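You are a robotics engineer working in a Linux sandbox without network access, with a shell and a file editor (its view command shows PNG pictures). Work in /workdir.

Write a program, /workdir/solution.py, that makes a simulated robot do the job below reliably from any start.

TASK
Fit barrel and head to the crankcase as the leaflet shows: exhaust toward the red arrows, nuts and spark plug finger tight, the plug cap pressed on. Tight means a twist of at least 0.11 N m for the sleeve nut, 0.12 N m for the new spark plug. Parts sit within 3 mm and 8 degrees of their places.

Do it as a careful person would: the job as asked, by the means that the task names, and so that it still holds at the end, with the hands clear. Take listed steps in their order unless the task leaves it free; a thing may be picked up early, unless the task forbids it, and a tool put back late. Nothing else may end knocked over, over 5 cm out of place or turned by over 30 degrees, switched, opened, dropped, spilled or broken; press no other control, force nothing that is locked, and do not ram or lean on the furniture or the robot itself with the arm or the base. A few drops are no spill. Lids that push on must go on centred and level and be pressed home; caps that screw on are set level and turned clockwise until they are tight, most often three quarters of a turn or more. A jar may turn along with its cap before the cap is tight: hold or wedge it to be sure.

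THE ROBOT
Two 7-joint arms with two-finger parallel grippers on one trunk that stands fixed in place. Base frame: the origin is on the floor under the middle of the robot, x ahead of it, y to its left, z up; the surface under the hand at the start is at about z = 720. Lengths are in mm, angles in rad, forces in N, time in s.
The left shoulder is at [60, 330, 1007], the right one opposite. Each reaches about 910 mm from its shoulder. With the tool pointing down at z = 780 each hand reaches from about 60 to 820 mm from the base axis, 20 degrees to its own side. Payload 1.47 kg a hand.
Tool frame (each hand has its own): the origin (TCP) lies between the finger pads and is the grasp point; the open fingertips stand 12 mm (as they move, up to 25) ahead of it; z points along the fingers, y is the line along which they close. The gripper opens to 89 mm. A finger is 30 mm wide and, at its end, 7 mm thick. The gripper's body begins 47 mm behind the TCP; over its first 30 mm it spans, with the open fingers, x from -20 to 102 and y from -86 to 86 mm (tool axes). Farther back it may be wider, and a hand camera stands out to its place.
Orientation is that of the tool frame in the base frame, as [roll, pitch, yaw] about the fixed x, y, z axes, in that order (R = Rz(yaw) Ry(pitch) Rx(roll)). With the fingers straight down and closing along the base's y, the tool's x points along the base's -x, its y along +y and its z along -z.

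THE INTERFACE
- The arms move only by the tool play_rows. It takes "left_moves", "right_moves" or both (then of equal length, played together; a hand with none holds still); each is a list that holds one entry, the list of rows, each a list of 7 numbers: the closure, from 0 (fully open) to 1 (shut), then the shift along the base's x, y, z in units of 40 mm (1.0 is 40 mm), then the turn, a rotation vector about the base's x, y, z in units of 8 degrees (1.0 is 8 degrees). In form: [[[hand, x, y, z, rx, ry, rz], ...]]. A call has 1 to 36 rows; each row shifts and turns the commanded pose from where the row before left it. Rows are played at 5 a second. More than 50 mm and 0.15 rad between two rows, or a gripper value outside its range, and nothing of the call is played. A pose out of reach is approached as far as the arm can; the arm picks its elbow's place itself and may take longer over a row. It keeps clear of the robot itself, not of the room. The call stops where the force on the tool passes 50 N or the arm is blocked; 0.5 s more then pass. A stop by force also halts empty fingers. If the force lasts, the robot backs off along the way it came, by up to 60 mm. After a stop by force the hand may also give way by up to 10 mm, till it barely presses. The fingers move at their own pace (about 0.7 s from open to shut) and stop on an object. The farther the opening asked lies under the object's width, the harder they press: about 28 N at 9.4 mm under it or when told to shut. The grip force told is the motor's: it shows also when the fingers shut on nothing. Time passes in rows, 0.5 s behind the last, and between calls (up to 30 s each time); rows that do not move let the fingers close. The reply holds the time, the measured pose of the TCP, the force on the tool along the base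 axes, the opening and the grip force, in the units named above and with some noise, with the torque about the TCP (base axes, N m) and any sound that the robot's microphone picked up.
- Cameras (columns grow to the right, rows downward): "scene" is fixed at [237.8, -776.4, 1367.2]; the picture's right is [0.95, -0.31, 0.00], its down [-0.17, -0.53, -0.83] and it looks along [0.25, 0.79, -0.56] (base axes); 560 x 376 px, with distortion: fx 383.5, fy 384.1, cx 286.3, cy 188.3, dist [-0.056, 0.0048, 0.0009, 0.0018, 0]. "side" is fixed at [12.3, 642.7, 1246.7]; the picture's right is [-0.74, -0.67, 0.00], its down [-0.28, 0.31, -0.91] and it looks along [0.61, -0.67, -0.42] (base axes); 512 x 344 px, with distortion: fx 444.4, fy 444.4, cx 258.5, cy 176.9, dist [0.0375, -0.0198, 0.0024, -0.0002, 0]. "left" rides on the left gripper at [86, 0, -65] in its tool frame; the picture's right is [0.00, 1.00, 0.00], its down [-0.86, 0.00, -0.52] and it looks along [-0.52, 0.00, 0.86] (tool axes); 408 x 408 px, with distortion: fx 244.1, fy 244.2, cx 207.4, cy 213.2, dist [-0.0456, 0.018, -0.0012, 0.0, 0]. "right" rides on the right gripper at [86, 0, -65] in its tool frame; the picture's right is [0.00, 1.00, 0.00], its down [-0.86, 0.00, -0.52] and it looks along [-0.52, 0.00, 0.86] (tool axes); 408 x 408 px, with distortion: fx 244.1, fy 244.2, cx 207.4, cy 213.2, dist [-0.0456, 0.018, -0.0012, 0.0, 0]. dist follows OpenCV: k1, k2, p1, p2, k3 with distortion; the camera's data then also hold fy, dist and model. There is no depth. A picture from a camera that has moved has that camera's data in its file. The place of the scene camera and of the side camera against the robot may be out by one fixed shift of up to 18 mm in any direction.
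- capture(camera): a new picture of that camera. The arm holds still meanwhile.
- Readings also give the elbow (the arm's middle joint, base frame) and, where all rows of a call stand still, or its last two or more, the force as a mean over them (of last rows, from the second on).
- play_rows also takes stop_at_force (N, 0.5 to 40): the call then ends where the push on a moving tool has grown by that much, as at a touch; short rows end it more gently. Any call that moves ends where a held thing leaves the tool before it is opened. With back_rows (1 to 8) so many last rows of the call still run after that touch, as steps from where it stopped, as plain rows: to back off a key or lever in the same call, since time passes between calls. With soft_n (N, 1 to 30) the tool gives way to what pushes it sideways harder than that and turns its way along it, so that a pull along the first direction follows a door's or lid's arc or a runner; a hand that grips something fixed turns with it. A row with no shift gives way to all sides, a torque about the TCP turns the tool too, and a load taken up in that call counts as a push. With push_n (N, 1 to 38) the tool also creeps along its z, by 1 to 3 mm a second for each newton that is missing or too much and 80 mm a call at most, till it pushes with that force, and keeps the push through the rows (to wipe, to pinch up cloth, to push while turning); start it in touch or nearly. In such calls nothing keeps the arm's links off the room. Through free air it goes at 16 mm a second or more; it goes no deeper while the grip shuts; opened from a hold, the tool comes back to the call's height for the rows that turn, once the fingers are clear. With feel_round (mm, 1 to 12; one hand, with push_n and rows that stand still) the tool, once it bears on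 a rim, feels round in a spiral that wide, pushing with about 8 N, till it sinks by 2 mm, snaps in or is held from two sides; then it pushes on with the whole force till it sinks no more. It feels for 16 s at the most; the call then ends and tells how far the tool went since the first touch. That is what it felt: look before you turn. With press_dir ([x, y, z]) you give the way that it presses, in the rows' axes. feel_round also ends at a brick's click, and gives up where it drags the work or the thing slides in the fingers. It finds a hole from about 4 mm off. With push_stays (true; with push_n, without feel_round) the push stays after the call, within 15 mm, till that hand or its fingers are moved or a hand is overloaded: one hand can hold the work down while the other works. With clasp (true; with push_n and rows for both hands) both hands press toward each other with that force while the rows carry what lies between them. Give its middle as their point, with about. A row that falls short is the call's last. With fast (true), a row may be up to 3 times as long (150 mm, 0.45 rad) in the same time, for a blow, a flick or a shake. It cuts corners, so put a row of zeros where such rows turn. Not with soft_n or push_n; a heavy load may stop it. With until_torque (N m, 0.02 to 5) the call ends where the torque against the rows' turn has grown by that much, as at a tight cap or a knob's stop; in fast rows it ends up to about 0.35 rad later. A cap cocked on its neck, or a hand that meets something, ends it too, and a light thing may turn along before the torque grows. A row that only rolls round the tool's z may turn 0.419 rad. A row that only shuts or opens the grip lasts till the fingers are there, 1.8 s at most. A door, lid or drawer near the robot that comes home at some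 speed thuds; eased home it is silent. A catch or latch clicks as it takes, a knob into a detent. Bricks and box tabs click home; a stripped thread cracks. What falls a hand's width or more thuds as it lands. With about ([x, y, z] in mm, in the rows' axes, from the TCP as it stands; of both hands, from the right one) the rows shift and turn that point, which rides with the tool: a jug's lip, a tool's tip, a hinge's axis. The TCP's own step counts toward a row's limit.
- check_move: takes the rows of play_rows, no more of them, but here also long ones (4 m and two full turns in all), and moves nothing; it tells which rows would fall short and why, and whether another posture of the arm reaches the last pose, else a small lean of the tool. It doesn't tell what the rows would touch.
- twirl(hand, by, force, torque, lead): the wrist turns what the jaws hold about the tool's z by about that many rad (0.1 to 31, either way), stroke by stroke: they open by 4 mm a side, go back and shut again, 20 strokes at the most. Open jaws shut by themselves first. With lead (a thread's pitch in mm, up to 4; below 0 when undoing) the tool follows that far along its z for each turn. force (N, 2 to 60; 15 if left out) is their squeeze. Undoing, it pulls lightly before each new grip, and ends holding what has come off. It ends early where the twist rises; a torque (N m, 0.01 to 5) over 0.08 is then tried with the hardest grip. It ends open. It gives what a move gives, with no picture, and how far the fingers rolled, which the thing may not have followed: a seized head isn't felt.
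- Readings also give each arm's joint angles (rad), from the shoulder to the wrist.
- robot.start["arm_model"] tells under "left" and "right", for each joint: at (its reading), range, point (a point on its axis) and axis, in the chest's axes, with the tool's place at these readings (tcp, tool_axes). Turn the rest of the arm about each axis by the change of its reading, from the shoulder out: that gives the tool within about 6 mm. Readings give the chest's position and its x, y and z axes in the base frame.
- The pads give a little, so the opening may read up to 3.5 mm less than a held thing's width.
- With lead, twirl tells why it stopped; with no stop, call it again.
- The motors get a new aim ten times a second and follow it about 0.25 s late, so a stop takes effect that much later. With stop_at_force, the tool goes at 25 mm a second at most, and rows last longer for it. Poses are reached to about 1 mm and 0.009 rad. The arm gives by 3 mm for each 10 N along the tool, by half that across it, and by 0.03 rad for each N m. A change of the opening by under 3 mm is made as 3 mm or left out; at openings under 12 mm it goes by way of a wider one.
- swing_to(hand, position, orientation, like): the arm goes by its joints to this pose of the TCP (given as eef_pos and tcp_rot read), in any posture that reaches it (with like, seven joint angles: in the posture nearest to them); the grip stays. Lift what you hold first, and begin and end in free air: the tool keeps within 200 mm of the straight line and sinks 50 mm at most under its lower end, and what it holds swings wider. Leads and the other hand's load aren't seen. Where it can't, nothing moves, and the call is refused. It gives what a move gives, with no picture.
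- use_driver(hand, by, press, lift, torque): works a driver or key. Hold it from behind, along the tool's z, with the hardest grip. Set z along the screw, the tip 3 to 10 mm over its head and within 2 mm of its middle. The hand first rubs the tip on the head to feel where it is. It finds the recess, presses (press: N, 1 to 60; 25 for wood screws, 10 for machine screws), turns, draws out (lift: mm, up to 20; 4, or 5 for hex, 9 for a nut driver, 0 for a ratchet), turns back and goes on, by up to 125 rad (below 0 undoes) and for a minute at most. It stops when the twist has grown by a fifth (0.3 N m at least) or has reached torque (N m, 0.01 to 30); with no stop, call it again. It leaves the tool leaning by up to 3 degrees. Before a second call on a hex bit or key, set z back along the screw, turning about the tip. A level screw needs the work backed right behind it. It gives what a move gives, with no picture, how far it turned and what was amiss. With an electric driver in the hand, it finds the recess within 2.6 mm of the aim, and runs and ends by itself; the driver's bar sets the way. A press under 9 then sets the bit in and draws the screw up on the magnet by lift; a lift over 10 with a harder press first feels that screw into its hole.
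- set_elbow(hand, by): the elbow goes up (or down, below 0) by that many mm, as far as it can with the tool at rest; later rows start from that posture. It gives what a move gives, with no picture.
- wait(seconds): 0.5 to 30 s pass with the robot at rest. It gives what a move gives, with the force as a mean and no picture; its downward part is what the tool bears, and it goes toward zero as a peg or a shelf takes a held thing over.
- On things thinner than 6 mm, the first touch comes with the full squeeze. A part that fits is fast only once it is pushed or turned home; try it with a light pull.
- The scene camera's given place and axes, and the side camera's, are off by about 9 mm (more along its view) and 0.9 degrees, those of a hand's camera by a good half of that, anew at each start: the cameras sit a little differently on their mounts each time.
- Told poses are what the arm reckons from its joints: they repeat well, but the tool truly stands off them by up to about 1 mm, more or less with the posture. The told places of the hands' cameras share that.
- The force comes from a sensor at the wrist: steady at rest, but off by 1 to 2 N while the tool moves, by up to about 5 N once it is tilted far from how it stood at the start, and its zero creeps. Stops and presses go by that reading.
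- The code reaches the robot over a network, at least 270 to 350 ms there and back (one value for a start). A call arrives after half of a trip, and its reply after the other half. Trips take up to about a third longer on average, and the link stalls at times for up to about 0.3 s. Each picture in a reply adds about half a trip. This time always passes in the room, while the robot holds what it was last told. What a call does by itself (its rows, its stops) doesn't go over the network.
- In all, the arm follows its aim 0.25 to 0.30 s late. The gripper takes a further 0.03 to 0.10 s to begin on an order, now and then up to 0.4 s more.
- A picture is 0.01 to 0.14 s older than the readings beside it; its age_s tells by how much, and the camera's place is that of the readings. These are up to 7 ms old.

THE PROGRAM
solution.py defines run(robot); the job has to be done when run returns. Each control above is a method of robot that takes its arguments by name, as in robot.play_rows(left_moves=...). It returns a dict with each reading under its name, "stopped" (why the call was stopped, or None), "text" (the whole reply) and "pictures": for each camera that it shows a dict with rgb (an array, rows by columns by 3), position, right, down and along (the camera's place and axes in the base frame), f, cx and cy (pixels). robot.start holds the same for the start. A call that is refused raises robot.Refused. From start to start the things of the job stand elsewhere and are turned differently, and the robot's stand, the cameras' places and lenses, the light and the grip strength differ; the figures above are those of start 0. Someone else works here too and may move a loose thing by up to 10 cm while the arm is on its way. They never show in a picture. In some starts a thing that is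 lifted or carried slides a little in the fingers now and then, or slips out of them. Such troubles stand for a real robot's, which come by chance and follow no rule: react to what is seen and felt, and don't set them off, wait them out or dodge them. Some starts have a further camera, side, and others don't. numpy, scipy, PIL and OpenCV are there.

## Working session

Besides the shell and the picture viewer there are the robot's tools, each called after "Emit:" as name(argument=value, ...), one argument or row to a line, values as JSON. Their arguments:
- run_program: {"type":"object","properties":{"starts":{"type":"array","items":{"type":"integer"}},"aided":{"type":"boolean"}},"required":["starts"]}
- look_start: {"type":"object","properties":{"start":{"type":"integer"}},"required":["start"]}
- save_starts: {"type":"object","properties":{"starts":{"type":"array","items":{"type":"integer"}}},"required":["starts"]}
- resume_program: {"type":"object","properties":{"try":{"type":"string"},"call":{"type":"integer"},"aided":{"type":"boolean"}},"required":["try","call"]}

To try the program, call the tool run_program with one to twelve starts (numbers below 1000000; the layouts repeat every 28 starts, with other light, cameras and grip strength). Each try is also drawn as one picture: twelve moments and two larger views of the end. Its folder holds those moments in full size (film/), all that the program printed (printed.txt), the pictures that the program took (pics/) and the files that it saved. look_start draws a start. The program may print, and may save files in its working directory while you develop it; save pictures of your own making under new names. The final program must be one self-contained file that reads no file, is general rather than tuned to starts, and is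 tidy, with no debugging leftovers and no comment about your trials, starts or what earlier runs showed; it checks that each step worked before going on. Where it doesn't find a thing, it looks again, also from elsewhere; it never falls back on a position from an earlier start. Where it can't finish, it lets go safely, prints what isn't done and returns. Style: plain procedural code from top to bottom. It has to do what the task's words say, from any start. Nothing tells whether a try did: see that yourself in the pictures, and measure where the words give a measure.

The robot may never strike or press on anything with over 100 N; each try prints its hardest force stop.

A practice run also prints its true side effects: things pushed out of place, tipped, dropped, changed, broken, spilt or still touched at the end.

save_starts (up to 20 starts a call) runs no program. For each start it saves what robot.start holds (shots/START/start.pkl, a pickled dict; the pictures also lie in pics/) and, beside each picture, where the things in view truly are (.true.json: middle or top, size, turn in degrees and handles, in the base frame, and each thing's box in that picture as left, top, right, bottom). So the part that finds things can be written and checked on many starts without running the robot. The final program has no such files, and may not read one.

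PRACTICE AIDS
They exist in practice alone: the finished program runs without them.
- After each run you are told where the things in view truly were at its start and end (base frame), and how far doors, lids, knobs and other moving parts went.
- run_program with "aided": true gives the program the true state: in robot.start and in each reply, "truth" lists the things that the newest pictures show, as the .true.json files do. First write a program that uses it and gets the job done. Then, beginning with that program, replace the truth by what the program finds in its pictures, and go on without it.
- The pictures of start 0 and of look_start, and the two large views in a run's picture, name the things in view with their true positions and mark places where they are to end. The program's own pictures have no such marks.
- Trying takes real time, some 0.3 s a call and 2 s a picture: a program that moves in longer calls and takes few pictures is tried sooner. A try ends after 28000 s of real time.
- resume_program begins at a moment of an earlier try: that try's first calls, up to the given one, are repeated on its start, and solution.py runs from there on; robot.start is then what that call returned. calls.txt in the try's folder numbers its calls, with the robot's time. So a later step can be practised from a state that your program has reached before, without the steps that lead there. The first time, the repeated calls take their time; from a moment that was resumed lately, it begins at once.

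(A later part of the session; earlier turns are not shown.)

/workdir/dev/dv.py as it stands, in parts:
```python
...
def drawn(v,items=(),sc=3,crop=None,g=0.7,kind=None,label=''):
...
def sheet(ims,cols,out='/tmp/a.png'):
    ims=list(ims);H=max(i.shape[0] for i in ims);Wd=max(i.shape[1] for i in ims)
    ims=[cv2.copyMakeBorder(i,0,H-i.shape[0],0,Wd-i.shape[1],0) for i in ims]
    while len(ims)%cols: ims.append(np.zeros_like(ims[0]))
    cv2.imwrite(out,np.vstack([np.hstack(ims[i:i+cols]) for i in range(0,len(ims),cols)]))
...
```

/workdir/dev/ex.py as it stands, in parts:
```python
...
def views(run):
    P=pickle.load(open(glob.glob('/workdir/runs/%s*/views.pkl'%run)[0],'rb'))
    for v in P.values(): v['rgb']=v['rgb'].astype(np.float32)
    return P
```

```bash
cd /workdir; ls; ls src dev runs; wc -l src/* dev/*.py; cat src/a_base.py
```

```text
dev
pics
runs
shots
solution.py
src
start0
truth.txt
dev:
__pycache__
base.py
dv.py
ex.py
geo.py
kin.py
lib.py
m1.py
m10.py
m2.py
m3.py
m4.py
m5.py
m6.py
m7.py
m8.py
m9.py
off0_left.npy
off0_right.npy
show.py
t1.py
t_ik.py

runs:
003_start0
004_start0
005_start0
006_start0
007_start0
008_start0
009_start0
011_start0
012_start0
013_start0
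014_start0

src:
a_base.py
b_vision.py
  319 src/a_base.py
  217 src/b_vision.py
   50 dev/base.py
   31 dev/dv.py
   31 dev/ex.py
   84 dev/geo.py
   52 dev/kin.py
  134 dev/lib.py
   17 dev/m1.py
   13 dev/m10.py
   32 dev/m2.py
   13 dev/m3.py
   34 dev/m4.py
    7 dev/m5.py
   18 dev/m6.py
   13 dev/m7.py
   21 dev/m8.py
    9 dev/m9.py
   18 dev/show.py
   10 dev/t1.py
   14 dev/t_ik.py
 1137 total
import cv2
import numpy as np
from scipy.ndimage import map_coordinates
from scipy.optimize import least_squares
from scipy.spatial.transform import Rotation

HANDS = ('left', 'right')
UP = np.array([0., 0., 1.])
OPEN = 88.8

# Heights in the base frame (mm).
BENCH, BOARD, PLATE, DECK, STUD_TOP = 720., 732., 740., 827.6, 938.
BARREL_TOP, HEAD_FOOT = 901., 902.8
STUDS = np.array([(27., 27., 0.), (27., -27., 0.), (-27., 27., 0.), (-27., -27., 0.)])

# What is known of the robot and the room; filled in as the job goes on.
W = {}


class Trouble(Exception):
    """A step did not work out; it may be tried again."""


# ---------------------------------------------------------------- geometry

def turn(axis, degrees):
    return Rotation.from_rotvec(np.multiply.outer(np.radians(degrees), axis)).as_matrix()


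def rotvec(R):
    return Rotation.from_matrix(R).as_rotvec()


def unit(v):
    return v / (np.linalg.norm(v, axis=-1, keepdims=True) + 1e-12)


def heading(v):
    return np.degrees(np.arctan2(v[1], v[0]))


def tool(yaw, tilt=0.):
    """Fingers down, camera on the side that yaw points to; a tilt leans the fingers that way."""
    return turn(UP, yaw) @ turn([0, -1, 0], tilt) @ np.diag([1., -1., -1.])


def tip(width):
    """How far the fingertips stand ahead of the TCP at this opening."""
    return np.sqrt(55 ** 2 - (width / 2 - 8.935) ** 2) - 29.84


def at(x, y, z):
    """A place given relative to the crankcase (x away from the exhaust side), at height z."""
    centre, R = W['engine']
    return R @ [x, y, 0.] + [centre[0], centre[1], z]


# -------------------------------------------------------------- kinematics

def learn_arms(start):
    chest, axes = np.array(start['chest position']), np.array(start['chest axes']).T
    W['arm'] = {}
    for hand in HANDS:
        model = start['arm_model'][hand]
        axis = unit(np.array(model['axis']) @ axes.T)
        cross = np.cross(np.eye(3), axis[:, None])
        low, high = np.array(model['range']).T
        W['arm'][hand] = dict(at=np.array(model['at']), low=low + 0.03, high=high - 0.03, axis=axis, cross=cross,
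                              square=cross @ cross, point=np.array(model['point']) @ axes.T + chest,
                              tcp=axes @ model['tcp'] + chest, R=axes @ np.array(model['tool_axes']).T)


def shoulder(hand):
    return W['arm'][hand]['point'][0]


def forward(hand, q):
    """Tool places and axes, joint places and axes, for rows of joint angles."""
    arm = W['arm'][hand]
    change = (q - arm['at'])[:, :, None, None]
    turns = np.eye(3) + np.sin(change) * arm['cross'] + (1 - np.cos(change)) * arm['square']
    R, shift = np.tile(np.eye(3), (len(q), 1, 1)), np.zeros((len(q), 3))
    points, axes = np.empty((2, len(q), 7, 3))
    for i in range(7):
        points[:, i], axes[:, i] = R @ arm['point'][i] + shift, R @ arm['axis'][i]
        R = R @ turns[:, i]
        shift = points[:, i] - R @ arm['point'][i]
    return R @ arm['tcp'] + shift, R @ arm['R'], points, axes


def strain(hand, q):
    """How awkward postures are (elbow or wrist rolled, joints near their ends), and the slope of that."""
    arm = W['arm'][hand]
    weight, off = np.array([0, 0, 1., 0, 0.5, 0, 0.02]), q - [0, 0, -0.3, 0, 0, 0, 0]
    over = np.maximum(q - arm['high'] + 0.45, 0) + np.minimum(q - arm['low'] - 0.3, 0) * 1.
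    return (weight * off ** 2 + 6 * over ** 2).sum(1), weight * off + 6 * over


def inverse(hand, p, R, q=None, steps=12):
    """Joint angles for rows of poses, and how far they fall short: as rows would move from q, else the easiest."""
    arm = W['arm'][hand]
    free = q is None
    if free:
        out = p - shoulder(hand)
        q = np.tile([0, 0.2, -0.3, 1.7, 0, 1.0, 0], (len(p), 1))
        q[:, 0] = np.arctan2(out[:, 1], out[:, 0]) * arm['axis'][0, 2] + 0.3
        _, seed, _, axes = forward(hand, q)
        twist = seed.transpose(0, 2, 1) @ R
        q[:, 6] = np.arctan2(twist[:, 1, 0] - twist[:, 0, 1], twist[:, 0, 0] + twist[:, 1, 1])
        q[:, 6] *= np.sign(axes[0, 6] @ seed[0, :, 2])
        steps = 36
    q = np.array(np.broadcast_to(q, (len(p), 7)))
    for step in range(steps + 1):
        here, Rh, points, axes = forward(hand, q)
        error = np.c_[p - here, 300 * rotvec(R @ Rh.transpose(0, 2, 1))]
        if step == steps or (not free and np.abs(error).max() < 0.05):
            break
        J = np.concatenate([np.cross(axes, here[:, None] - points), 300 * axes], 2)
        damped = J.transpose(0, 2, 1) @ J + np.eye(6) * (30 + 40 * np.linalg.norm(error, axis=1))[:, None, None]
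        pull = -0.3 * strain(hand, q)[1] if free and 4 < step < steps - 8 else 0 * q
        change = pull + (J @ np.linalg.solve(damped, (error - np.einsum('nj,njk->nk', pull, J))[..., None]))[..., 0]
        q = q + change * np.minimum(1, 0.4 / (np.abs(change).max(1, keepdims=True) + 1e-9))
        if free and step < 12:
            q[:, 6] = (q[:, 6] + np.pi) % (2 * np.pi) - np.pi
        else:
            q = np.clip(q, arm['low'], arm['high'])
    return q, np.linalg.norm(error, axis=1)


# -------------------------------------------------------------- clearances

def block(centre, half_x, half_y, top, bottom=0., corner=0., R=None):
    """An upright box with rounded corners, lined up with the crankcase unless R is given."""
    R = W['engine'][1] if R is None else R
    return [centre[0], centre[1], R[0, 0], R[1, 0], half_x - corner, half_y - corner, corner, bottom, top]


def fixtures():
    """The board and what is fixed on and around it, by name."""
    found = {'bench': block(at(0, 0, 0), 2000, 2000, BENCH),
             'board': block(at(-30, 0, 0), 165, 390, BOARD),
             'plate': block(at(0, 0, 0), 75, 90, PLATE),
             'case': block(at(0, 0, 0), 54, 42, DECK, corner=12),
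             'shaft': block(at(0, -6, 0), 12, 74, 792, 760),
             'shelf': block(at(450, 25, 0), 257, 385, 850, 805),
             'on shelf': block(at(500, 25, 0), 255, 385, 1050, 805),
             'leaflet': block(at(250, 190, 0), 80, 215, 920, 840),
             'leaflet middle': block(at(290, 190, 0), 90, 215, 1020, 840),
             'leaflet top': block(at(330, 190, 0), 85, 215, 1150, 840),
             'left clutter': block(at(100, 800, 0), 300, 290, 930),
             'right clutter': block(at(0, -900, 0), 300, 290, 830),
             'far clutter': block(at(400, -600, 0), 260, 260, 790, corner=70),
             'holder': block(at(-57, -180, 0), 12, 12, 749, corner=12)}
    for k, (x, y) in enumerate([(1, 0), (-1, 0), (0, 1), (0, -1)]):
        found['jig %d' % k] = block(at(81 * x, 96 * y, 0), 5 + 16 * abs(y), 5 + 16 * abs(x), 739)
        found['peg %d' % k] = block(at(70, -160 - 50 * k, 0), 9, 9, 746, corner=9)
    for name, y in (('base gasket', 185), ('head gasket', 300)):
        found['rails of ' + name] = block(at(70, y, 0), 40, 40, 746, corner=10)
    return found


def obstacles(without=()):
    return np.array([b for name, b in {**W['fixtures'], **W['blocks']}.items() if not name.startswith(tuple(without))])


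def gaps(balls, radii, blocks):
    """For sets of balls (sets, balls, 3), the gap that each ball leaves to the nearest block."""
    low, high = balls.min((0, 1)) - radii.max() - 40, balls.max((0, 1)) + radii.max() + 40
    least = np.full(balls.shape[:2], 40. + radii.max(), np.float32)
    x, y, z = np.moveaxis(balls.astype(np.float32), 2, 0)
    for cx, cy, cos, sin, hx, hy, corner, bottom, top in blocks.astype(np.float32):
        size = np.array([abs(cos) * hx + abs(sin) * hy, abs(sin) * hx + abs(cos) * hy]) + corner
        if top < low[2] or np.any([cx, cy] + size < low[:2]) or np.any([cx, cy] - size > high[:2]):
            continue
        a = np.abs((x - cx) * cos + (y - cy) * sin) - hx
        b = np.abs((y - cy) * cos - (x - cx) * sin) - hy
        side = np.hypot(np.maximum(a, 0), np.maximum(b, 0)) + np.minimum(np.maximum(a, b), 0) - corner
        over = np.maximum(z - top, bottom - z)
        least = np.minimum(least, np.hypot(np.maximum(side, 0), np.maximum(over, 0))
                           + np.minimum(np.maximum(side, over), 0))
    return least - radii


def hand_balls(width):
    """Balls (x, y, z, radius; tool frame) that cover the gripper; all but the fingers' include a margin."""
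    half, end, swing = width / 2, tip(width), 0.85 * (1 - width / OPEN)
    balls = [(x, half + y, end - z, 0) for x in (-15, -7.5, 0, 7.5, 15)
             for y, z in ((0, 0), (7, 0), (7, 7), (12, 14), (12, 24), (12, 36), (0, 12))]
    root = np.array([half + 9, end - 46])
    bend = [28 + 52 * np.cos(swing) - 23 * np.sin(swing), -92 + 52 * np.sin(swing) + 23 * np.cos(swing)]
    balls += [(0, *(root + t * (bend - root)), r) for t, r in ((0, 15), (0.5, 13), (1, 13))]
    balls += [(0, 34, -70, 28), (0, 26, -100, 35), (0, 16, -135, 41), (0, 48, -54, 11), (-46, 12, -90, 16),
              (-46, 12, -114, 16), (14, 22, -55, 13), (-14, 22, -55, 13)]
    balls += [(x, -y, z, r) for x, y, z, r in balls]
    balls += [(0, 0, -70, 28), (94, 0, -83, 29), (62, 0, -108, 14), (0, 0, -175, 48), (0, 0, -215, 48),
              (0, 0, -255, 50)]
    return np.array(balls, float)


def hand_gap(p, R, balls, blocks):
    return gaps(p[:, None] + balls[:, :3] @ R.transpose(0, 2, 1), balls[:, 3], blocks).min(1)


def arm_gap(hand, q, blocks):
    points = forward(hand, q)[2]
    share = np.linspace(0, 1, 5)[:, None]
    balls = points[:, None, 4] * (1 - share) + points[:, None, 3] * share
    return gaps(balls, np.array([68., 60, 60, 62, 70]), blocks).min(1)


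# ------------------------------------------------------------------ moving

def pose(hand):
    now = W['now']
    return np.array(now[hand + '_eef_pos'], float), Rotation.from_euler('xyz', now[hand + '_tcp_rot']).as_matrix()


def joints(hand):
    return np.array(W['now'][hand + '_joint angles'], float)


def opening(hand):
    return W['now'][hand + '_gripper_width']


def call(name, **arguments):
    try:
        W['now'] = getattr(W['robot'], name)(**arguments)
    except W['robot'].Refused as refusal:
        raise Trouble('%s was refused: %s' % (name, refusal))
    return W['now']['stopped']


def play(hand, steps, **options):
    """Plays steps of (shift in mm, rotation vector in rad); returns why they were stopped, if so."""
    closure = float(np.clip(1 - W['asked'][hand] / OPEN, 0, 1))
    rows = [[closure, *map(float, np.divide(d, 40)), *map(float, np.degrees(v) / 8)] for d, v in steps]
    for first in range(0, len(rows), 36):
        if call('play_rows', **{hand + '_moves': [rows[first:first + 36]]}, **options):
            break
    return W['now']['stopped']


def jaws(hand, width):
    W['asked'][hand] = width
    play(hand, [(np.zeros(3), np.zeros(3))] * 2)


def move(hand, p, R=None, step=30., **options):
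    """A straight move; returns why it was stopped, if so."""
    here, Rh = pose(hand)
    d, v = p - here, np.zeros(3) if R is None else rotvec(R @ Rh.T)
    n = int(max(1, np.ceil(np.linalg.norm(d) / step), np.ceil(np.linalg.norm(v) / 0.12)))
    return play(hand, [(d / n, v / n)] * n, **options)


def shift(hand, d, **options):
    return move(hand, pose(hand)[0] + d, **options)


def must_move(hand, p, R=None, **options):
    stopped = move(hand, p, R, **options)
    if stopped or np.linalg.norm(pose(hand)[0] - p) > 8:
        raise Trouble('the %s hand did not get where it was sent (%s)' % (hand, stopped))


def settle(hand, point, place, R, within=0.4):
    """Brings a point of the tool frame to a place as exactly as the joints' steps allow."""
    for attempt in range(14):
        p, Rh = pose(hand)
        error = place - p - Rh @ point
        angle = rotvec(R @ Rh.T)
        if np.hypot(*error[:2]) < within * (1 + attempt / 14) and abs(error[2]) < 0.7 and np.abs(angle).max() < 0.006:
            return
        if attempt == 0:
            must_move(hand, place - R @ point, R, step=15)
        else:
            dither = W['dice'].normal(0, 0.001, 3)
            must_move(hand, p + 0.7 * error, Rotation.from_rotvec(0.6 * angle + dither).as_matrix() @ Rh)


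def swing(hand, q, p=None, R=None):
    if p is None:
        p, R = (v[0] for v in forward(hand, q[None])[:2])
    stopped = call('swing_to', hand=hand, position=p.tolist(), like=q.tolist(),
                   orientation=Rotation.from_matrix(R).as_euler('xyz').tolist())
    if stopped or np.linalg.norm(pose(hand)[0] - p) > 8:
        raise Trouble('the %s arm did not get where it was sent (%s)' % (hand, stopped))


def path_gap(hand, path, balls, blocks):
    """The least gap along postures joined by joint moves; near the two ends a smaller one will do."""
    q = np.vstack([np.linspace(a, b, int(np.abs(b - a).max() / 0.03) + 2) for a, b in zip(path, path[1:])])
    p, R = forward(hand, q)[:2]
    gap = np.minimum(hand_gap(p, R, balls, blocks), arm_gap(hand, q, blocks))
    way = np.r_[0, np.cumsum(np.abs(np.diff(q, axis=0)).max(1))]
    wanted = np.minimum(18, np.minimum(gap[0] - 2 + 40 * way, gap[-1] - 2 + 40 * (way[-1] - way)))
    return (gap - wanted).min()


def travel(hand, q, p=None, R=None):
    """Takes the arm to posture q (that of pose p, R), over whatever is in between."""
    start, blocks = joints(hand), obstacles()
    balls = np.vstack([hand_balls(max(opening(hand), 12)), W['load'][hand]])
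    ends, Rs = forward(hand, np.array([start, (start + q) / 2, q]))[:2]
    inward = unit((shoulder(hand) - ends) * [1, 1, 0])
    paths = [[start, q]]
    for height, back in ((50, 0), (110, 20), (180, 50), (250, 90), (250, 200), (330, 150)):
        raised = ends + back * inward
        raised[:, 2] = np.maximum(ends[:, 2], np.minimum(ends[:, 2] + height, 1110))
        a, b, c = inverse(hand, raised, Rs, np.array([start, (start + q) / 2, q]), 20)[0]
        paths += [[start, b, q], [start, a, q], [start, c, q], [start, a, c, q], [start, a, b, c, q],
                  [start, a, W['home'][hand], c, q]]
    for path in paths:
        if path_gap(hand, path, balls, blocks) >= 0:
            for via in path[1:-1]:
                swing(hand, via)
            return swing(hand, q, p, R)
    raise Trouble('no free way for the %s arm' % hand)
```

```bash
cd /workdir; cat src/b_vision.py; cat dev/dv.py; cat dev/ex.py; cat solution.py
```

```text
# ---------------------------------------------------------------- pictures

def as_view(picture, hand=None):
    """A picture with its camera's place and axes; a hand's camera is placed by its measured mount."""
    u, _, v = np.linalg.svd(np.array([picture['right'], picture['down'], picture['along']], float).T)
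    view = dict(rgb=picture['rgb'].astype(np.float32), place=np.array(picture['position'], float), axes=u @ v,
                K=np.array([[picture['f'], 0, picture['cx']], [0, picture.get('fy', picture['f']), picture['cy']],
                            [0, 0, 1]]), dist=np.array(picture.get('dist', [0] * 5), float), hand=hand)
    view['hidden'] = np.zeros(view['rgb'].shape[:2], np.uint8)
    if hand:
        view['tool'], view['width'] = pose(hand), opening(hand)
        if hand in W['mount']:
            mount(view, *W['mount'][hand])
        hide_fingers(view)
    return view


def mount(view, place, axes):
    p, R = view['tool']
    view['place'], view['axes'] = p + R @ place, R @ axes


def hide_fingers(view):
    p, R = view['tool']
    half, end = view['width'] / 2, tip(view['width'])
    view['hidden'][:] = 0
    for side in (1, -1):
        for corners in (((0, 1), (7, 1), (0, 18), (7, 18)), ((0, 15), (12, 15), (0, 50), (12, 50)),
                        ((0, 42), (17, 42), (0, 70), (50, 70))):
            points = np.array([(x, side * (half + y), end - z) for x in (-15.5, 15.5) for y, z in corners])
            hull = cv2.convexHull(np.round(project(view, points @ R.T + p)).astype(np.int32))
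            cv2.fillConvexPoly(view['hidden'], hull, 1)
    view['hidden'] = cv2.dilate(view['hidden'], np.ones((5, 5), np.uint8))


def look(camera):
    return as_view(W['robot'].capture(camera=camera)['pictures'][camera], camera if camera in HANDS else None)


def project(view, points):
    local = (points - view['place']) @ view['axes']
    x, y = np.moveaxis(local[..., :2] / np.maximum(local[..., 2:], 5), -1, 0)
    k1, k2, p1, p2, k3 = view['dist']
    r2 = np.minimum(x * x + y * y, 3)
    scale, K = 1 + r2 * (k1 + r2 * (k2 + r2 * k3)), view['K']
    return np.stack([K[0, 0] * (x * scale + 2 * p1 * x * y + p2 * (r2 + 2 * x * x)) + K[0, 2],
                     K[1, 1] * (y * scale + p1 * (r2 + 2 * y * y) + 2 * p2 * x * y) + K[1, 2]], -1)


def on_level(view, pixels, z):
    """Where the rays through these pixels meet the height z."""
    flat = cv2.undistortPoints(np.reshape(pixels, (-1, 1, 2)).astype(float), view['K'], view['dist'])[:, 0]
    rays = np.c_[flat, np.ones(len(flat))] @ view['axes'].T
    return view['place'] + rays * ((z - view['place'][2]) / np.minimum(rays[:, 2], -1e-3))[:, None]


def in_sight(view, pixels):
    rows, columns = view['hidden'].shape
    u, v = np.moveaxis(np.round(pixels).astype(int), -1, 0)
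    return ((u > 2) & (v > 2) & (u < columns - 3) & (v < rows - 3)
            & (view['hidden'][v.clip(0, rows - 1), u.clip(0, columns - 1)] == 0))


def sample(image, pixels):
    return map_coordinates(image, [pixels[..., 1], pixels[..., 0]], order=1, mode='nearest')


def channel(view, kind):
    """An image in which things of one kind are bright; the board's wood, lit or shaded, is about nil."""
    if kind not in view:
        r, g, b = np.moveaxis(view['rgb'] / W['wood'].get(view['hand'], WOOD), 2, 0)
        view[kind] = {'light': lambda: 12 * np.sqrt(view['rgb'].mean(2)), 'dark': lambda: -channel(view, 'light'),
                      'brass': lambda: (r + g) / 2 - b, 'red': lambda: r - g, 'green': lambda: g - r,
                      'orange': lambda: r - (g + b) / 2, 'steel': lambda: b - r}[kind]()
    return view[kind]


WOOD = np.array([1.22, 1.03, 0.75], np.float32)


# ------------------------------------------------------------------ shapes
# A flat shape is rows of (point, outward direction) along level edges; a solid one is a list of convex pieces.

def line(a, b, out, count):
    share = (np.arange(count)[:, None] + 0.5) / count
    return np.c_[np.array(a) * (1 - share) + np.array(b) * share, np.tile(out, (count, 1))]


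def ring(radius, z=0., count=24, middle=(0, 0, 0)):
    """A disc's edge, or with a negative radius a hole's."""
    out = turn(UP, (np.arange(count) + 0.5) * 360 / count)[:, :, 0]
    return np.c_[out * abs(radius) + middle + z * UP, out * np.sign(radius)]


def rectangle(half_x, half_y, corner, z=0., count=10):
    edges = []
    for k, (a, b) in enumerate([(half_x, half_y), (half_y, half_x)] * 2):
        side = line([a, corner - b + 1, z], [a, b - corner - 1, z], [1, 0, 0], count)
        if corner:
            side = np.vstack([side, ring(corner, z, 12, (a - corner, b - corner, 0))[:3]])
        edges.append((side.reshape(-1, 3) @ turn(UP, 90 * k).T).reshape(-1, 6))
    return np.vstack(edges)


def stud_holes(z=0.):
    return np.vstack([ring(-4.3, z, 12, stud) for stud in STUDS])


def fin(start, end, y, z):
    count = max(2, int((end - start) / 5))
    ends = [[x, y, z, out, 0, 0] for x, out in ((start, -1), (end, 1)) if abs(x) != 22] * 2
    return np.vstack([line([start + 1, y + 1.2 * s, z], [end - 1, y + 1.2 * s, z], [0, s, 0], count)
                      for s in (1, -1)] + [ends])


def prism(profile, sides=20):
    """The convex body with these (radius, height) along its z."""
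    out = turn(UP, np.arange(sides) * 360 / sides)[:, :, 0]
    return np.vstack([out * radius + z * UP for radius, z in profile])


def edge_points(view, shape, p, R):
    """Points of a shape's outline in its own frame, and the outward direction of each in the picture."""
    if not isinstance(shape, list):
        points, out = shape[:, :3] @ R.T + p, shape[:, 3:6] @ R.T
        pixels = project(view, points)
        along = shape[:, 6:] if shape.shape[1] > 6 else np.cross(shape[:, 3:6], UP)
        normal = unit(project(view, points + 0.2 * along @ R.T) - pixels)[:, ::-1] * [1, -1]
        return shape[:, :3], normal * np.sign(((project(view, points + 0.2 * out) - pixels) * normal).sum(1))[:, None]
    corners = [project(view, piece @ R.T + p).astype(np.float32) for piece in shape]
    hulls = [cv2.convexHull(c, returnPoints=False)[:, 0] for c in corners]
    points, normals = [], []
    for k, (piece, pixels, hull) in enumerate(zip(shape, corners, hulls)):
        loop = np.r_[hull, hull[0]]
        sides = np.diff(pixels[loop], axis=0)
        way = np.r_[0, np.cumsum(np.linalg.norm(sides, axis=1))]
        marks = np.arange(0.5, way[-1], max(2., way[-1] / 90))
        side = np.searchsorted(way, marks) - 1
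        share = ((marks - way[side]) / (way[side + 1] - way[side]))[:, None]
        spots = pixels[loop[side]] + share * sides[side]
        keep = [all(cv2.pointPolygonTest(corners[j][hulls[j]], tuple(map(float, spot)), True) < -1
                    for j in range(len(shape)) if j != k) for spot in spots]
        points.append((piece[loop[side]] * (1 - share) + piece[loop[side + 1]] * share)[keep])
        normals.append((unit(sides[side])[:, ::-1] * [1, -1])[keep])
    return np.vstack(points), np.vstack(normals)


def find_edges(view, image, pixels, normals, span):
    """The steepest fall of the image along each normal, within span pixels, and its strength."""
    steps = np.arange(-span - 1, span + 1.01, 0.25)
    track = pixels[:, None] + steps[:, None] * normals[:, None]
    across = (normals[:, ::-1] * [1, -1])[:, None]
    values = sum(sample(image, track + k * across) for k in (-0.8, 0, 0.8)) / 3
    fall = (values[:, :-6] - values[:, 6:]) * in_sight(view, track[:, 3:-3])
    best = fall[:, 1:-1].argmax(1) + 1
    strength = fall[np.arange(len(best)), best]
    weight = np.maximum(fall - 0.5 * strength[:, None], 0) * (np.abs(np.arange(fall.shape[1]) - best[:, None]) <= 6)
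    found = pixels + normals * ((weight * steps[3:-3]).sum(1) / (weight.sum(1) + 1e-9))[:, None]
    clean = (best > 1) & (best < fall.shape[1] - 2) & in_sight(view, found - normals) & in_sight(view, found + normals)
    return found, strength * clean


def match(view, shape, kind, p, R, span):
    """Pairs points of the shape with edges in the picture; also tells how many were in sight."""
    points, normals = edge_points(view, shape, p, R)
    pixels = project(view, points @ R.T + p)
    seen = in_sight(view, pixels)
    if seen.sum() < 4:
        return points[:0], normals[:0], pixels[:0], 0
    found, strength = find_edges(view, channel(view, kind), pixels[seen], normals[seen], span)
    good = strength > max(0.25 * np.percentile(strength, 70), 1.5)
    return points[seen][good], normals[seen][good], found[good], seen.sum()


LEVEL = (20, 20, 0, 0, 0, 20)
FREE = (20, 20, 20, 20, 20, 20)


def fit(views, shape, kind, p, R, doubt=LEVEL, spans=(8, 5, 3, 2), basis=np.eye(3)):
    """Fits a shape's pose to pictures. doubt: how far (mm, degrees, in the basis) the guess may be out.

    Returns the place, the axes and the share of the outline in sight that lies on edges."""
    free = np.flatnonzero(doubt)
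    doubt, x = np.array(doubt, float)[free], np.zeros(len(free))

    def moved(x):
        full = np.zeros(6)
        full[free] = x
        return p + basis @ full[:3], Rotation.from_rotvec(basis @ np.radians(full[3:])).as_matrix() @ R

    def misses(x):
        place, axes = moved(x)
        return np.concatenate([((project(view, points @ axes.T + place) - found) * normals).sum(1)
                               for view, (points, normals, found, _) in zip(views, pairs)])

    for span in spans:
        pairs = [match(view, shape, kind, *moved(x), span) for view in views]
        if sum(len(pair[0]) for pair in pairs) < 8:
            return (*moved(x), 0.)
        for _ in range(4):
            miss = misses(x)
            J = np.array([misses(x + 0.02 * step) - miss for step in np.eye(len(x))]).T / 0.02
            weight = 1 / (1 + (miss / max(span / 5, 0.4)) ** 2)
            x = x - np.linalg.solve(J.T * weight @ J + np.diag(1 / doubt ** 2), J.T * weight @ miss + x / doubt ** 2)
    return (*moved(x), (np.abs(misses(x)) < 0.7).sum() / max(sum(pair[3] for pair in pairs), 12))


BARREL = np.vstack([rectangle(44.9, 44.9, 16), ring(-23.4, count=40), stud_holes()])
BOSS = np.vstack([ring(13.7, 37.2, 40), ring(-7.15, 37.2, 30)])
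HEAD = np.vstack([BOSS] + [fin(*sorted((s * 22, s * 43.7)), y, 27.6) for s in (1, -1) for y in (0, 7.96, -7.96)]
                 + [fin(a, b, s * y, z) for s in (1, -1) for a, b, y, z in (
                     (-19.8, 19.8, 15.9, 27.6), (34, 43.7, 15.9, 27.6), (-43.7, -34, 15.9, 27.6),
                     (-14.2, 14.2, 23.8, 27.6), (-15.2, 15.2, 32.8, 24.4), (-38, 38, 40.85, 24.4))])
WASHER = np.vstack([ring(8.4), ring(-4.4, count=16)])
NUT = [prism([(8.05, -17), (8.05, 17)], 6)]
import pickle,time,glob,os
for f in sorted(glob.glob('/workdir/src/[a-y]_*.py')): exec(compile(open(f).read(),f,'exec'))
np.set_printoptions(precision=2,suppress=True,linewidth=170)
W.update(mount={},wood={})
def old_views(run,names,h,fix=(0,0,0)):
    P=pickle.load(open('/workdir/runs/%s/pics.pkl'%run,'rb'));out=[]
    off=np.load('/workdir/dev/off0_%s.npy'%h)
    for n in names:
        pic,W['now']=P[n];v=as_view(pic,h)
        if h not in W['mount']:
            v['place']=v['place']+v['axes']@(off[:3]+fix);v['axes']=v['axes']@Rotation.from_rotvec(off[3:]).as_matrix();hide_fingers(v)
        out.append(v)
    return out
def drawn(v,items=(),sc=3,crop=None,g=0.7,kind=None,label=''):
    im=(255*(v['rgb'][:,:,::-1]/255)**g).astype(np.uint8) if kind is None else cv2.cvtColor(np.clip(128+2*channel(v,kind),0,255).astype(np.uint8),cv2.COLOR_GRAY2BGR)
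    im=cv2.resize(im,None,fx=sc,fy=sc,interpolation=cv2.INTER_CUBIC)
    for shape,p,R in items:
        pts,nn=edge_points(v,shape,p,R);uv=project(v,pts@R.T+p);ok=in_sight(v,uv)
        for (a,b),o in zip((uv+.5)*sc-.5,ok):
            if abs(a)<1e4 and abs(b)<1e4: cv2.circle(im,(int(round(a)),int(round(b))),1,(0,0,255) if o else (255,0,0),-1)
    if crop:
        u,w=project(v,items[0][1]) if len(crop)==1 else crop[1:];r=int(crop[0]*sc)
        im=cv2.getRectSubPix(im,(2*r,2*r),(int(u*sc),int(w*sc)))
    cv2.putText(im,label,(4,16),0,0.5,(0,255,255),1)
    return im
def sheet(ims,cols,out='/tmp/a.png'):
    ims=list(ims);H=max(i.shape[0] for i in ims);Wd=max(i.shape[1] for i in ims)
    ims=[cv2.copyMakeBorder(i,0,H-i.shape[0],0,Wd-i.shape[1],0) for i in ims]
    while len(ims)%cols: ims.append(np.zeros_like(ims[0]))
    cv2.imwrite(out,np.vstack([np.hstack(ims[i:i+cols]) for i in range(0,len(ims),cols)]))
def lying(yaw): return turn(UP,yaw)@turn([0,1,0],90)@turn(UP,30)
exec(open('/workdir/dev/dv.py').read())
PICS={}
def snap(h,name):
    v=look(h);PICS[name]={k:(x.astype(np.uint8) if k=='rgb' else x) for k,x in v.items()};pickle.dump(PICS,open('views.pkl','wb'));return v
def say(h,tag=''):
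    r=W['now'];print(tag,r['clock'],r[h+'_eef_pos'],'F',r[h+'_contact_force'],'T',r[h+'_wrist_torque'],'w',r[h+'_gripper_width'],r[h+'_grip_force'],'|',' / '.join(l for l in r['text'].split('\n') if not l.startswith(('left_','right_','clock','chest','left joints','right joints')))[:330])
def truth(*names):
    t=W['robot'].capture(camera='scene').get('truth',[]); t=t['things'] if isinstance(t,dict) else t
    for a in t:
        if any(n in a['name'] for n in names): print('   TRUE',a['name'],a['centre'],a['yaw'],a['tilt'],a['foot_top_z'])
def setup(robot,stack=True):
    W['robot']=robot;W['dice']=np.random.default_rng(0);call('wait',seconds=0.5)
    st=pickle.load(open('/workdir/shots/0/start.pkl','rb'));learn_arms(st)
    W['engine']=(np.array([543,-25,0.]),np.eye(3));W['fixtures']=fixtures()
    W['blocks']={'stack':block(at(0,0,0),45,45,931,800,16),'exhaust':block(at(-57,0,0),14,13,880,830),'boss':block(at(0,0,0),14,14,941,900,14)}
    for k,s in enumerate(STUDS): W['blocks']['stud %d'%k]=block(at(*s),4,4,938,800,4)
    W['load']={h:np.zeros((0,4)) for h in HANDS};W['asked']={h:(opening(h) if W['now'][h+'_grip_force']<5 else 0) for h in HANDS}
    W['home']={h:inverse(h,np.array([shoulder(h)*[1,1.3,1]+[260,0,90]]),tool(0)[None])[0][0] for h in HANDS}
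    W['now']=dict(st)
    for h,fix in (('left',0.0),('right',-1.1)):
        off=np.load('/workdir/dev/off0_%s.npy'%h);v=as_view(st['pictures'][h],h);p,R=v['tool']
        W['mount'][h]=(R.T@(v['place']+v['axes']@(off[:3]+[fix,0,0])-p),R.T@v['axes']@Rotation.from_rotvec(off[3:]).as_matrix())
    call('wait',seconds=0.5)
def goto(h,p,R):
    q,e=inverse(h,np.array([p],float),R[None]);print('goto',np.round(p),q[0],e.round(1))
    assert e[0]<1
    travel(h,q[0],np.array(p,float),R)
def views(run):
    P=pickle.load(open(glob.glob('/workdir/runs/%s*/views.pkl'%run)[0],'rb'))
    for v in P.values(): v['rgb']=v['rgb'].astype(np.float32)
    return P
exec(open('/workdir/dev/ex.py').read())
def run(robot):
    setup(robot);h='right'
    R=tool(0,0)
    G=np.array([611.5,-184.5,743.6]);gp=np.array([0,0,tip(17)-3])
    jaws(h,30);goto(h,G-R@gp+[0,0,25],R)
    G,_,s=fit([snap(h,'w_look')],WASHER,'light',G,np.eye(3),(5,5,0,0,0,0));print(G,s)
    settle(h,gp,G,R,.5);jaws(h,12);say(h,'grip');v=snap(h,'w_grip');p,Rm=pose(h);inh=Rm.T@(G-p);inh[1]=0
    shift(h,[0,0,25],step=8)
    T=at(27,-27,948);goto(h,T-R@inh,R)
    v=snap(h,'w_hover');C,Rc,s=fit([v],HEAD,'light',at(-.5,.5,HEAD_FOOT),np.eye(3),(3,3,1,0,0,2),(4,3,2,2));print('head',C,s)
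    T=C+[27,-27,0];T[2]=941
    settle(h,inh,T,R);snap(h,'w_hover2');shift(h,[0,0,-10],step=1,stop_at_force=3);say(h,'down');p,Rm=pose(h);print('washer at',p+Rm@inh);snap(h,'w_down')
    jaws(h,24);say(h,'open');shift(h,[0,0,40]);truth('washer');snap(h,'w_done')
    # nut
    a=turn(UP,36.6)[:,0];N=np.array([514.6,-165.2,739]);R=tool(36.6,45)
    g=N-8*a; gp=np.array([-15+6*.707,0,tip(16)-6*.707])
    jaws(h,28)
    goto(h,g-R@gp+[0,0,45],R)
    N,Rn,s=fit([snap(h,'n_look')],NUT,'brass',N,lying(36.6));print(N,heading(Rn[:,2]),s)
    a=Rn[:,2];g=N-8*a;R=tool(heading(a),45)
    settle(h,gp,g+[0,0,8],R,.6)
    shift(h,[0,0,-14],step=1,stop_at_force=3);say(h,'touch');p,Rm=pose(h);print('corner',p+Rm@[-15,0,tip(28)])
    shift(h,[0,0,1.2]);jaws(h,0);say(h,'grip');snap(h,'n_grip')
    shift(h,[0,0,40],step=10);say(h,'lift');v=snap(h,'n_lift')
    N,Rn,s=fit([v],NUT,'brass',N+[0,0,40],Rn,(3,1,3,40,8,2),basis=turn(UP,heading(a)));print(N,Rn,s);truth('nut')
    p,Rm=pose(h);inh=Rm.T@(N-p);Rin=Rm.T@Rn;print(inh,Rin)
    W['load'][h]=np.array([[*inh,20]])
    T=C+[27,-27,0];T[2]=938+17+15
    yaws=np.arange(-180,180,15.);Rs=np.array([tool(y,-45) for y in yaws]);ps=T-Rs@inh
    q,e=inverse(h,ps,Rs);gap=hand_gap(ps-[0,0,22],Rs,hand_balls(16),obstacles());print(np.c_[yaws,e,strain(h,q)[0],gap])
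    k=np.argmin(np.where((e<1)&(gap>1),strain(h,q)[0],99));R=Rs[k];print(yaws[k])
    travel(h,q[k],ps[k],R);say(h,'hover');v=snap(h,'n_hover');truth('nut')
    p,Rm=pose(h);N,Rn,s=fit([v],NUT,'brass',p+Rm@inh,Rm@Rin,(2,1,2,2,5,20),basis=turn(UP,yaws[k]));print(N,Rn,s)
    C2,Rc,s=fit([v],HEAD,'light',C,np.eye(3),(3,3,1,0,0,2),(3,2,2));print('head',C2,s)
    inh=Rm.T@(N-p);T[2]=938+17+2
    settle(h,inh,T,R);snap(h,'n_hover2')
    shift(h,[0,0,-14],step=1,stop_at_force=3);say(h,'down');p,Rm=pose(h);print('nut foot at',p+Rm@inh-[0,0,17]);snap(h,'n_down');truth('nut')
```

```bash
cd /workdir; cat > /tmp/t.py <<'E'
exec(open('/workdir/dev/ex.py').read())
P=views('014');print({k:(v['width']) for k,v in P.items()})
ims=[drawn(P[k],sc=3)[450:1224] for k in ('w_look','n_look')]
sheet(ims,1)
E
python /tmp/t.py
```

```text
{'w_look': 30.1, 'w_grip': 16.8, 'w_hover': 16.8, 'w_hover2': 16.8, 'w_down': 16.8, 'w_done': 24.0, 'n_look': 28.0, 'n_grip': 16.0, 'n_lift': 16.0}
```

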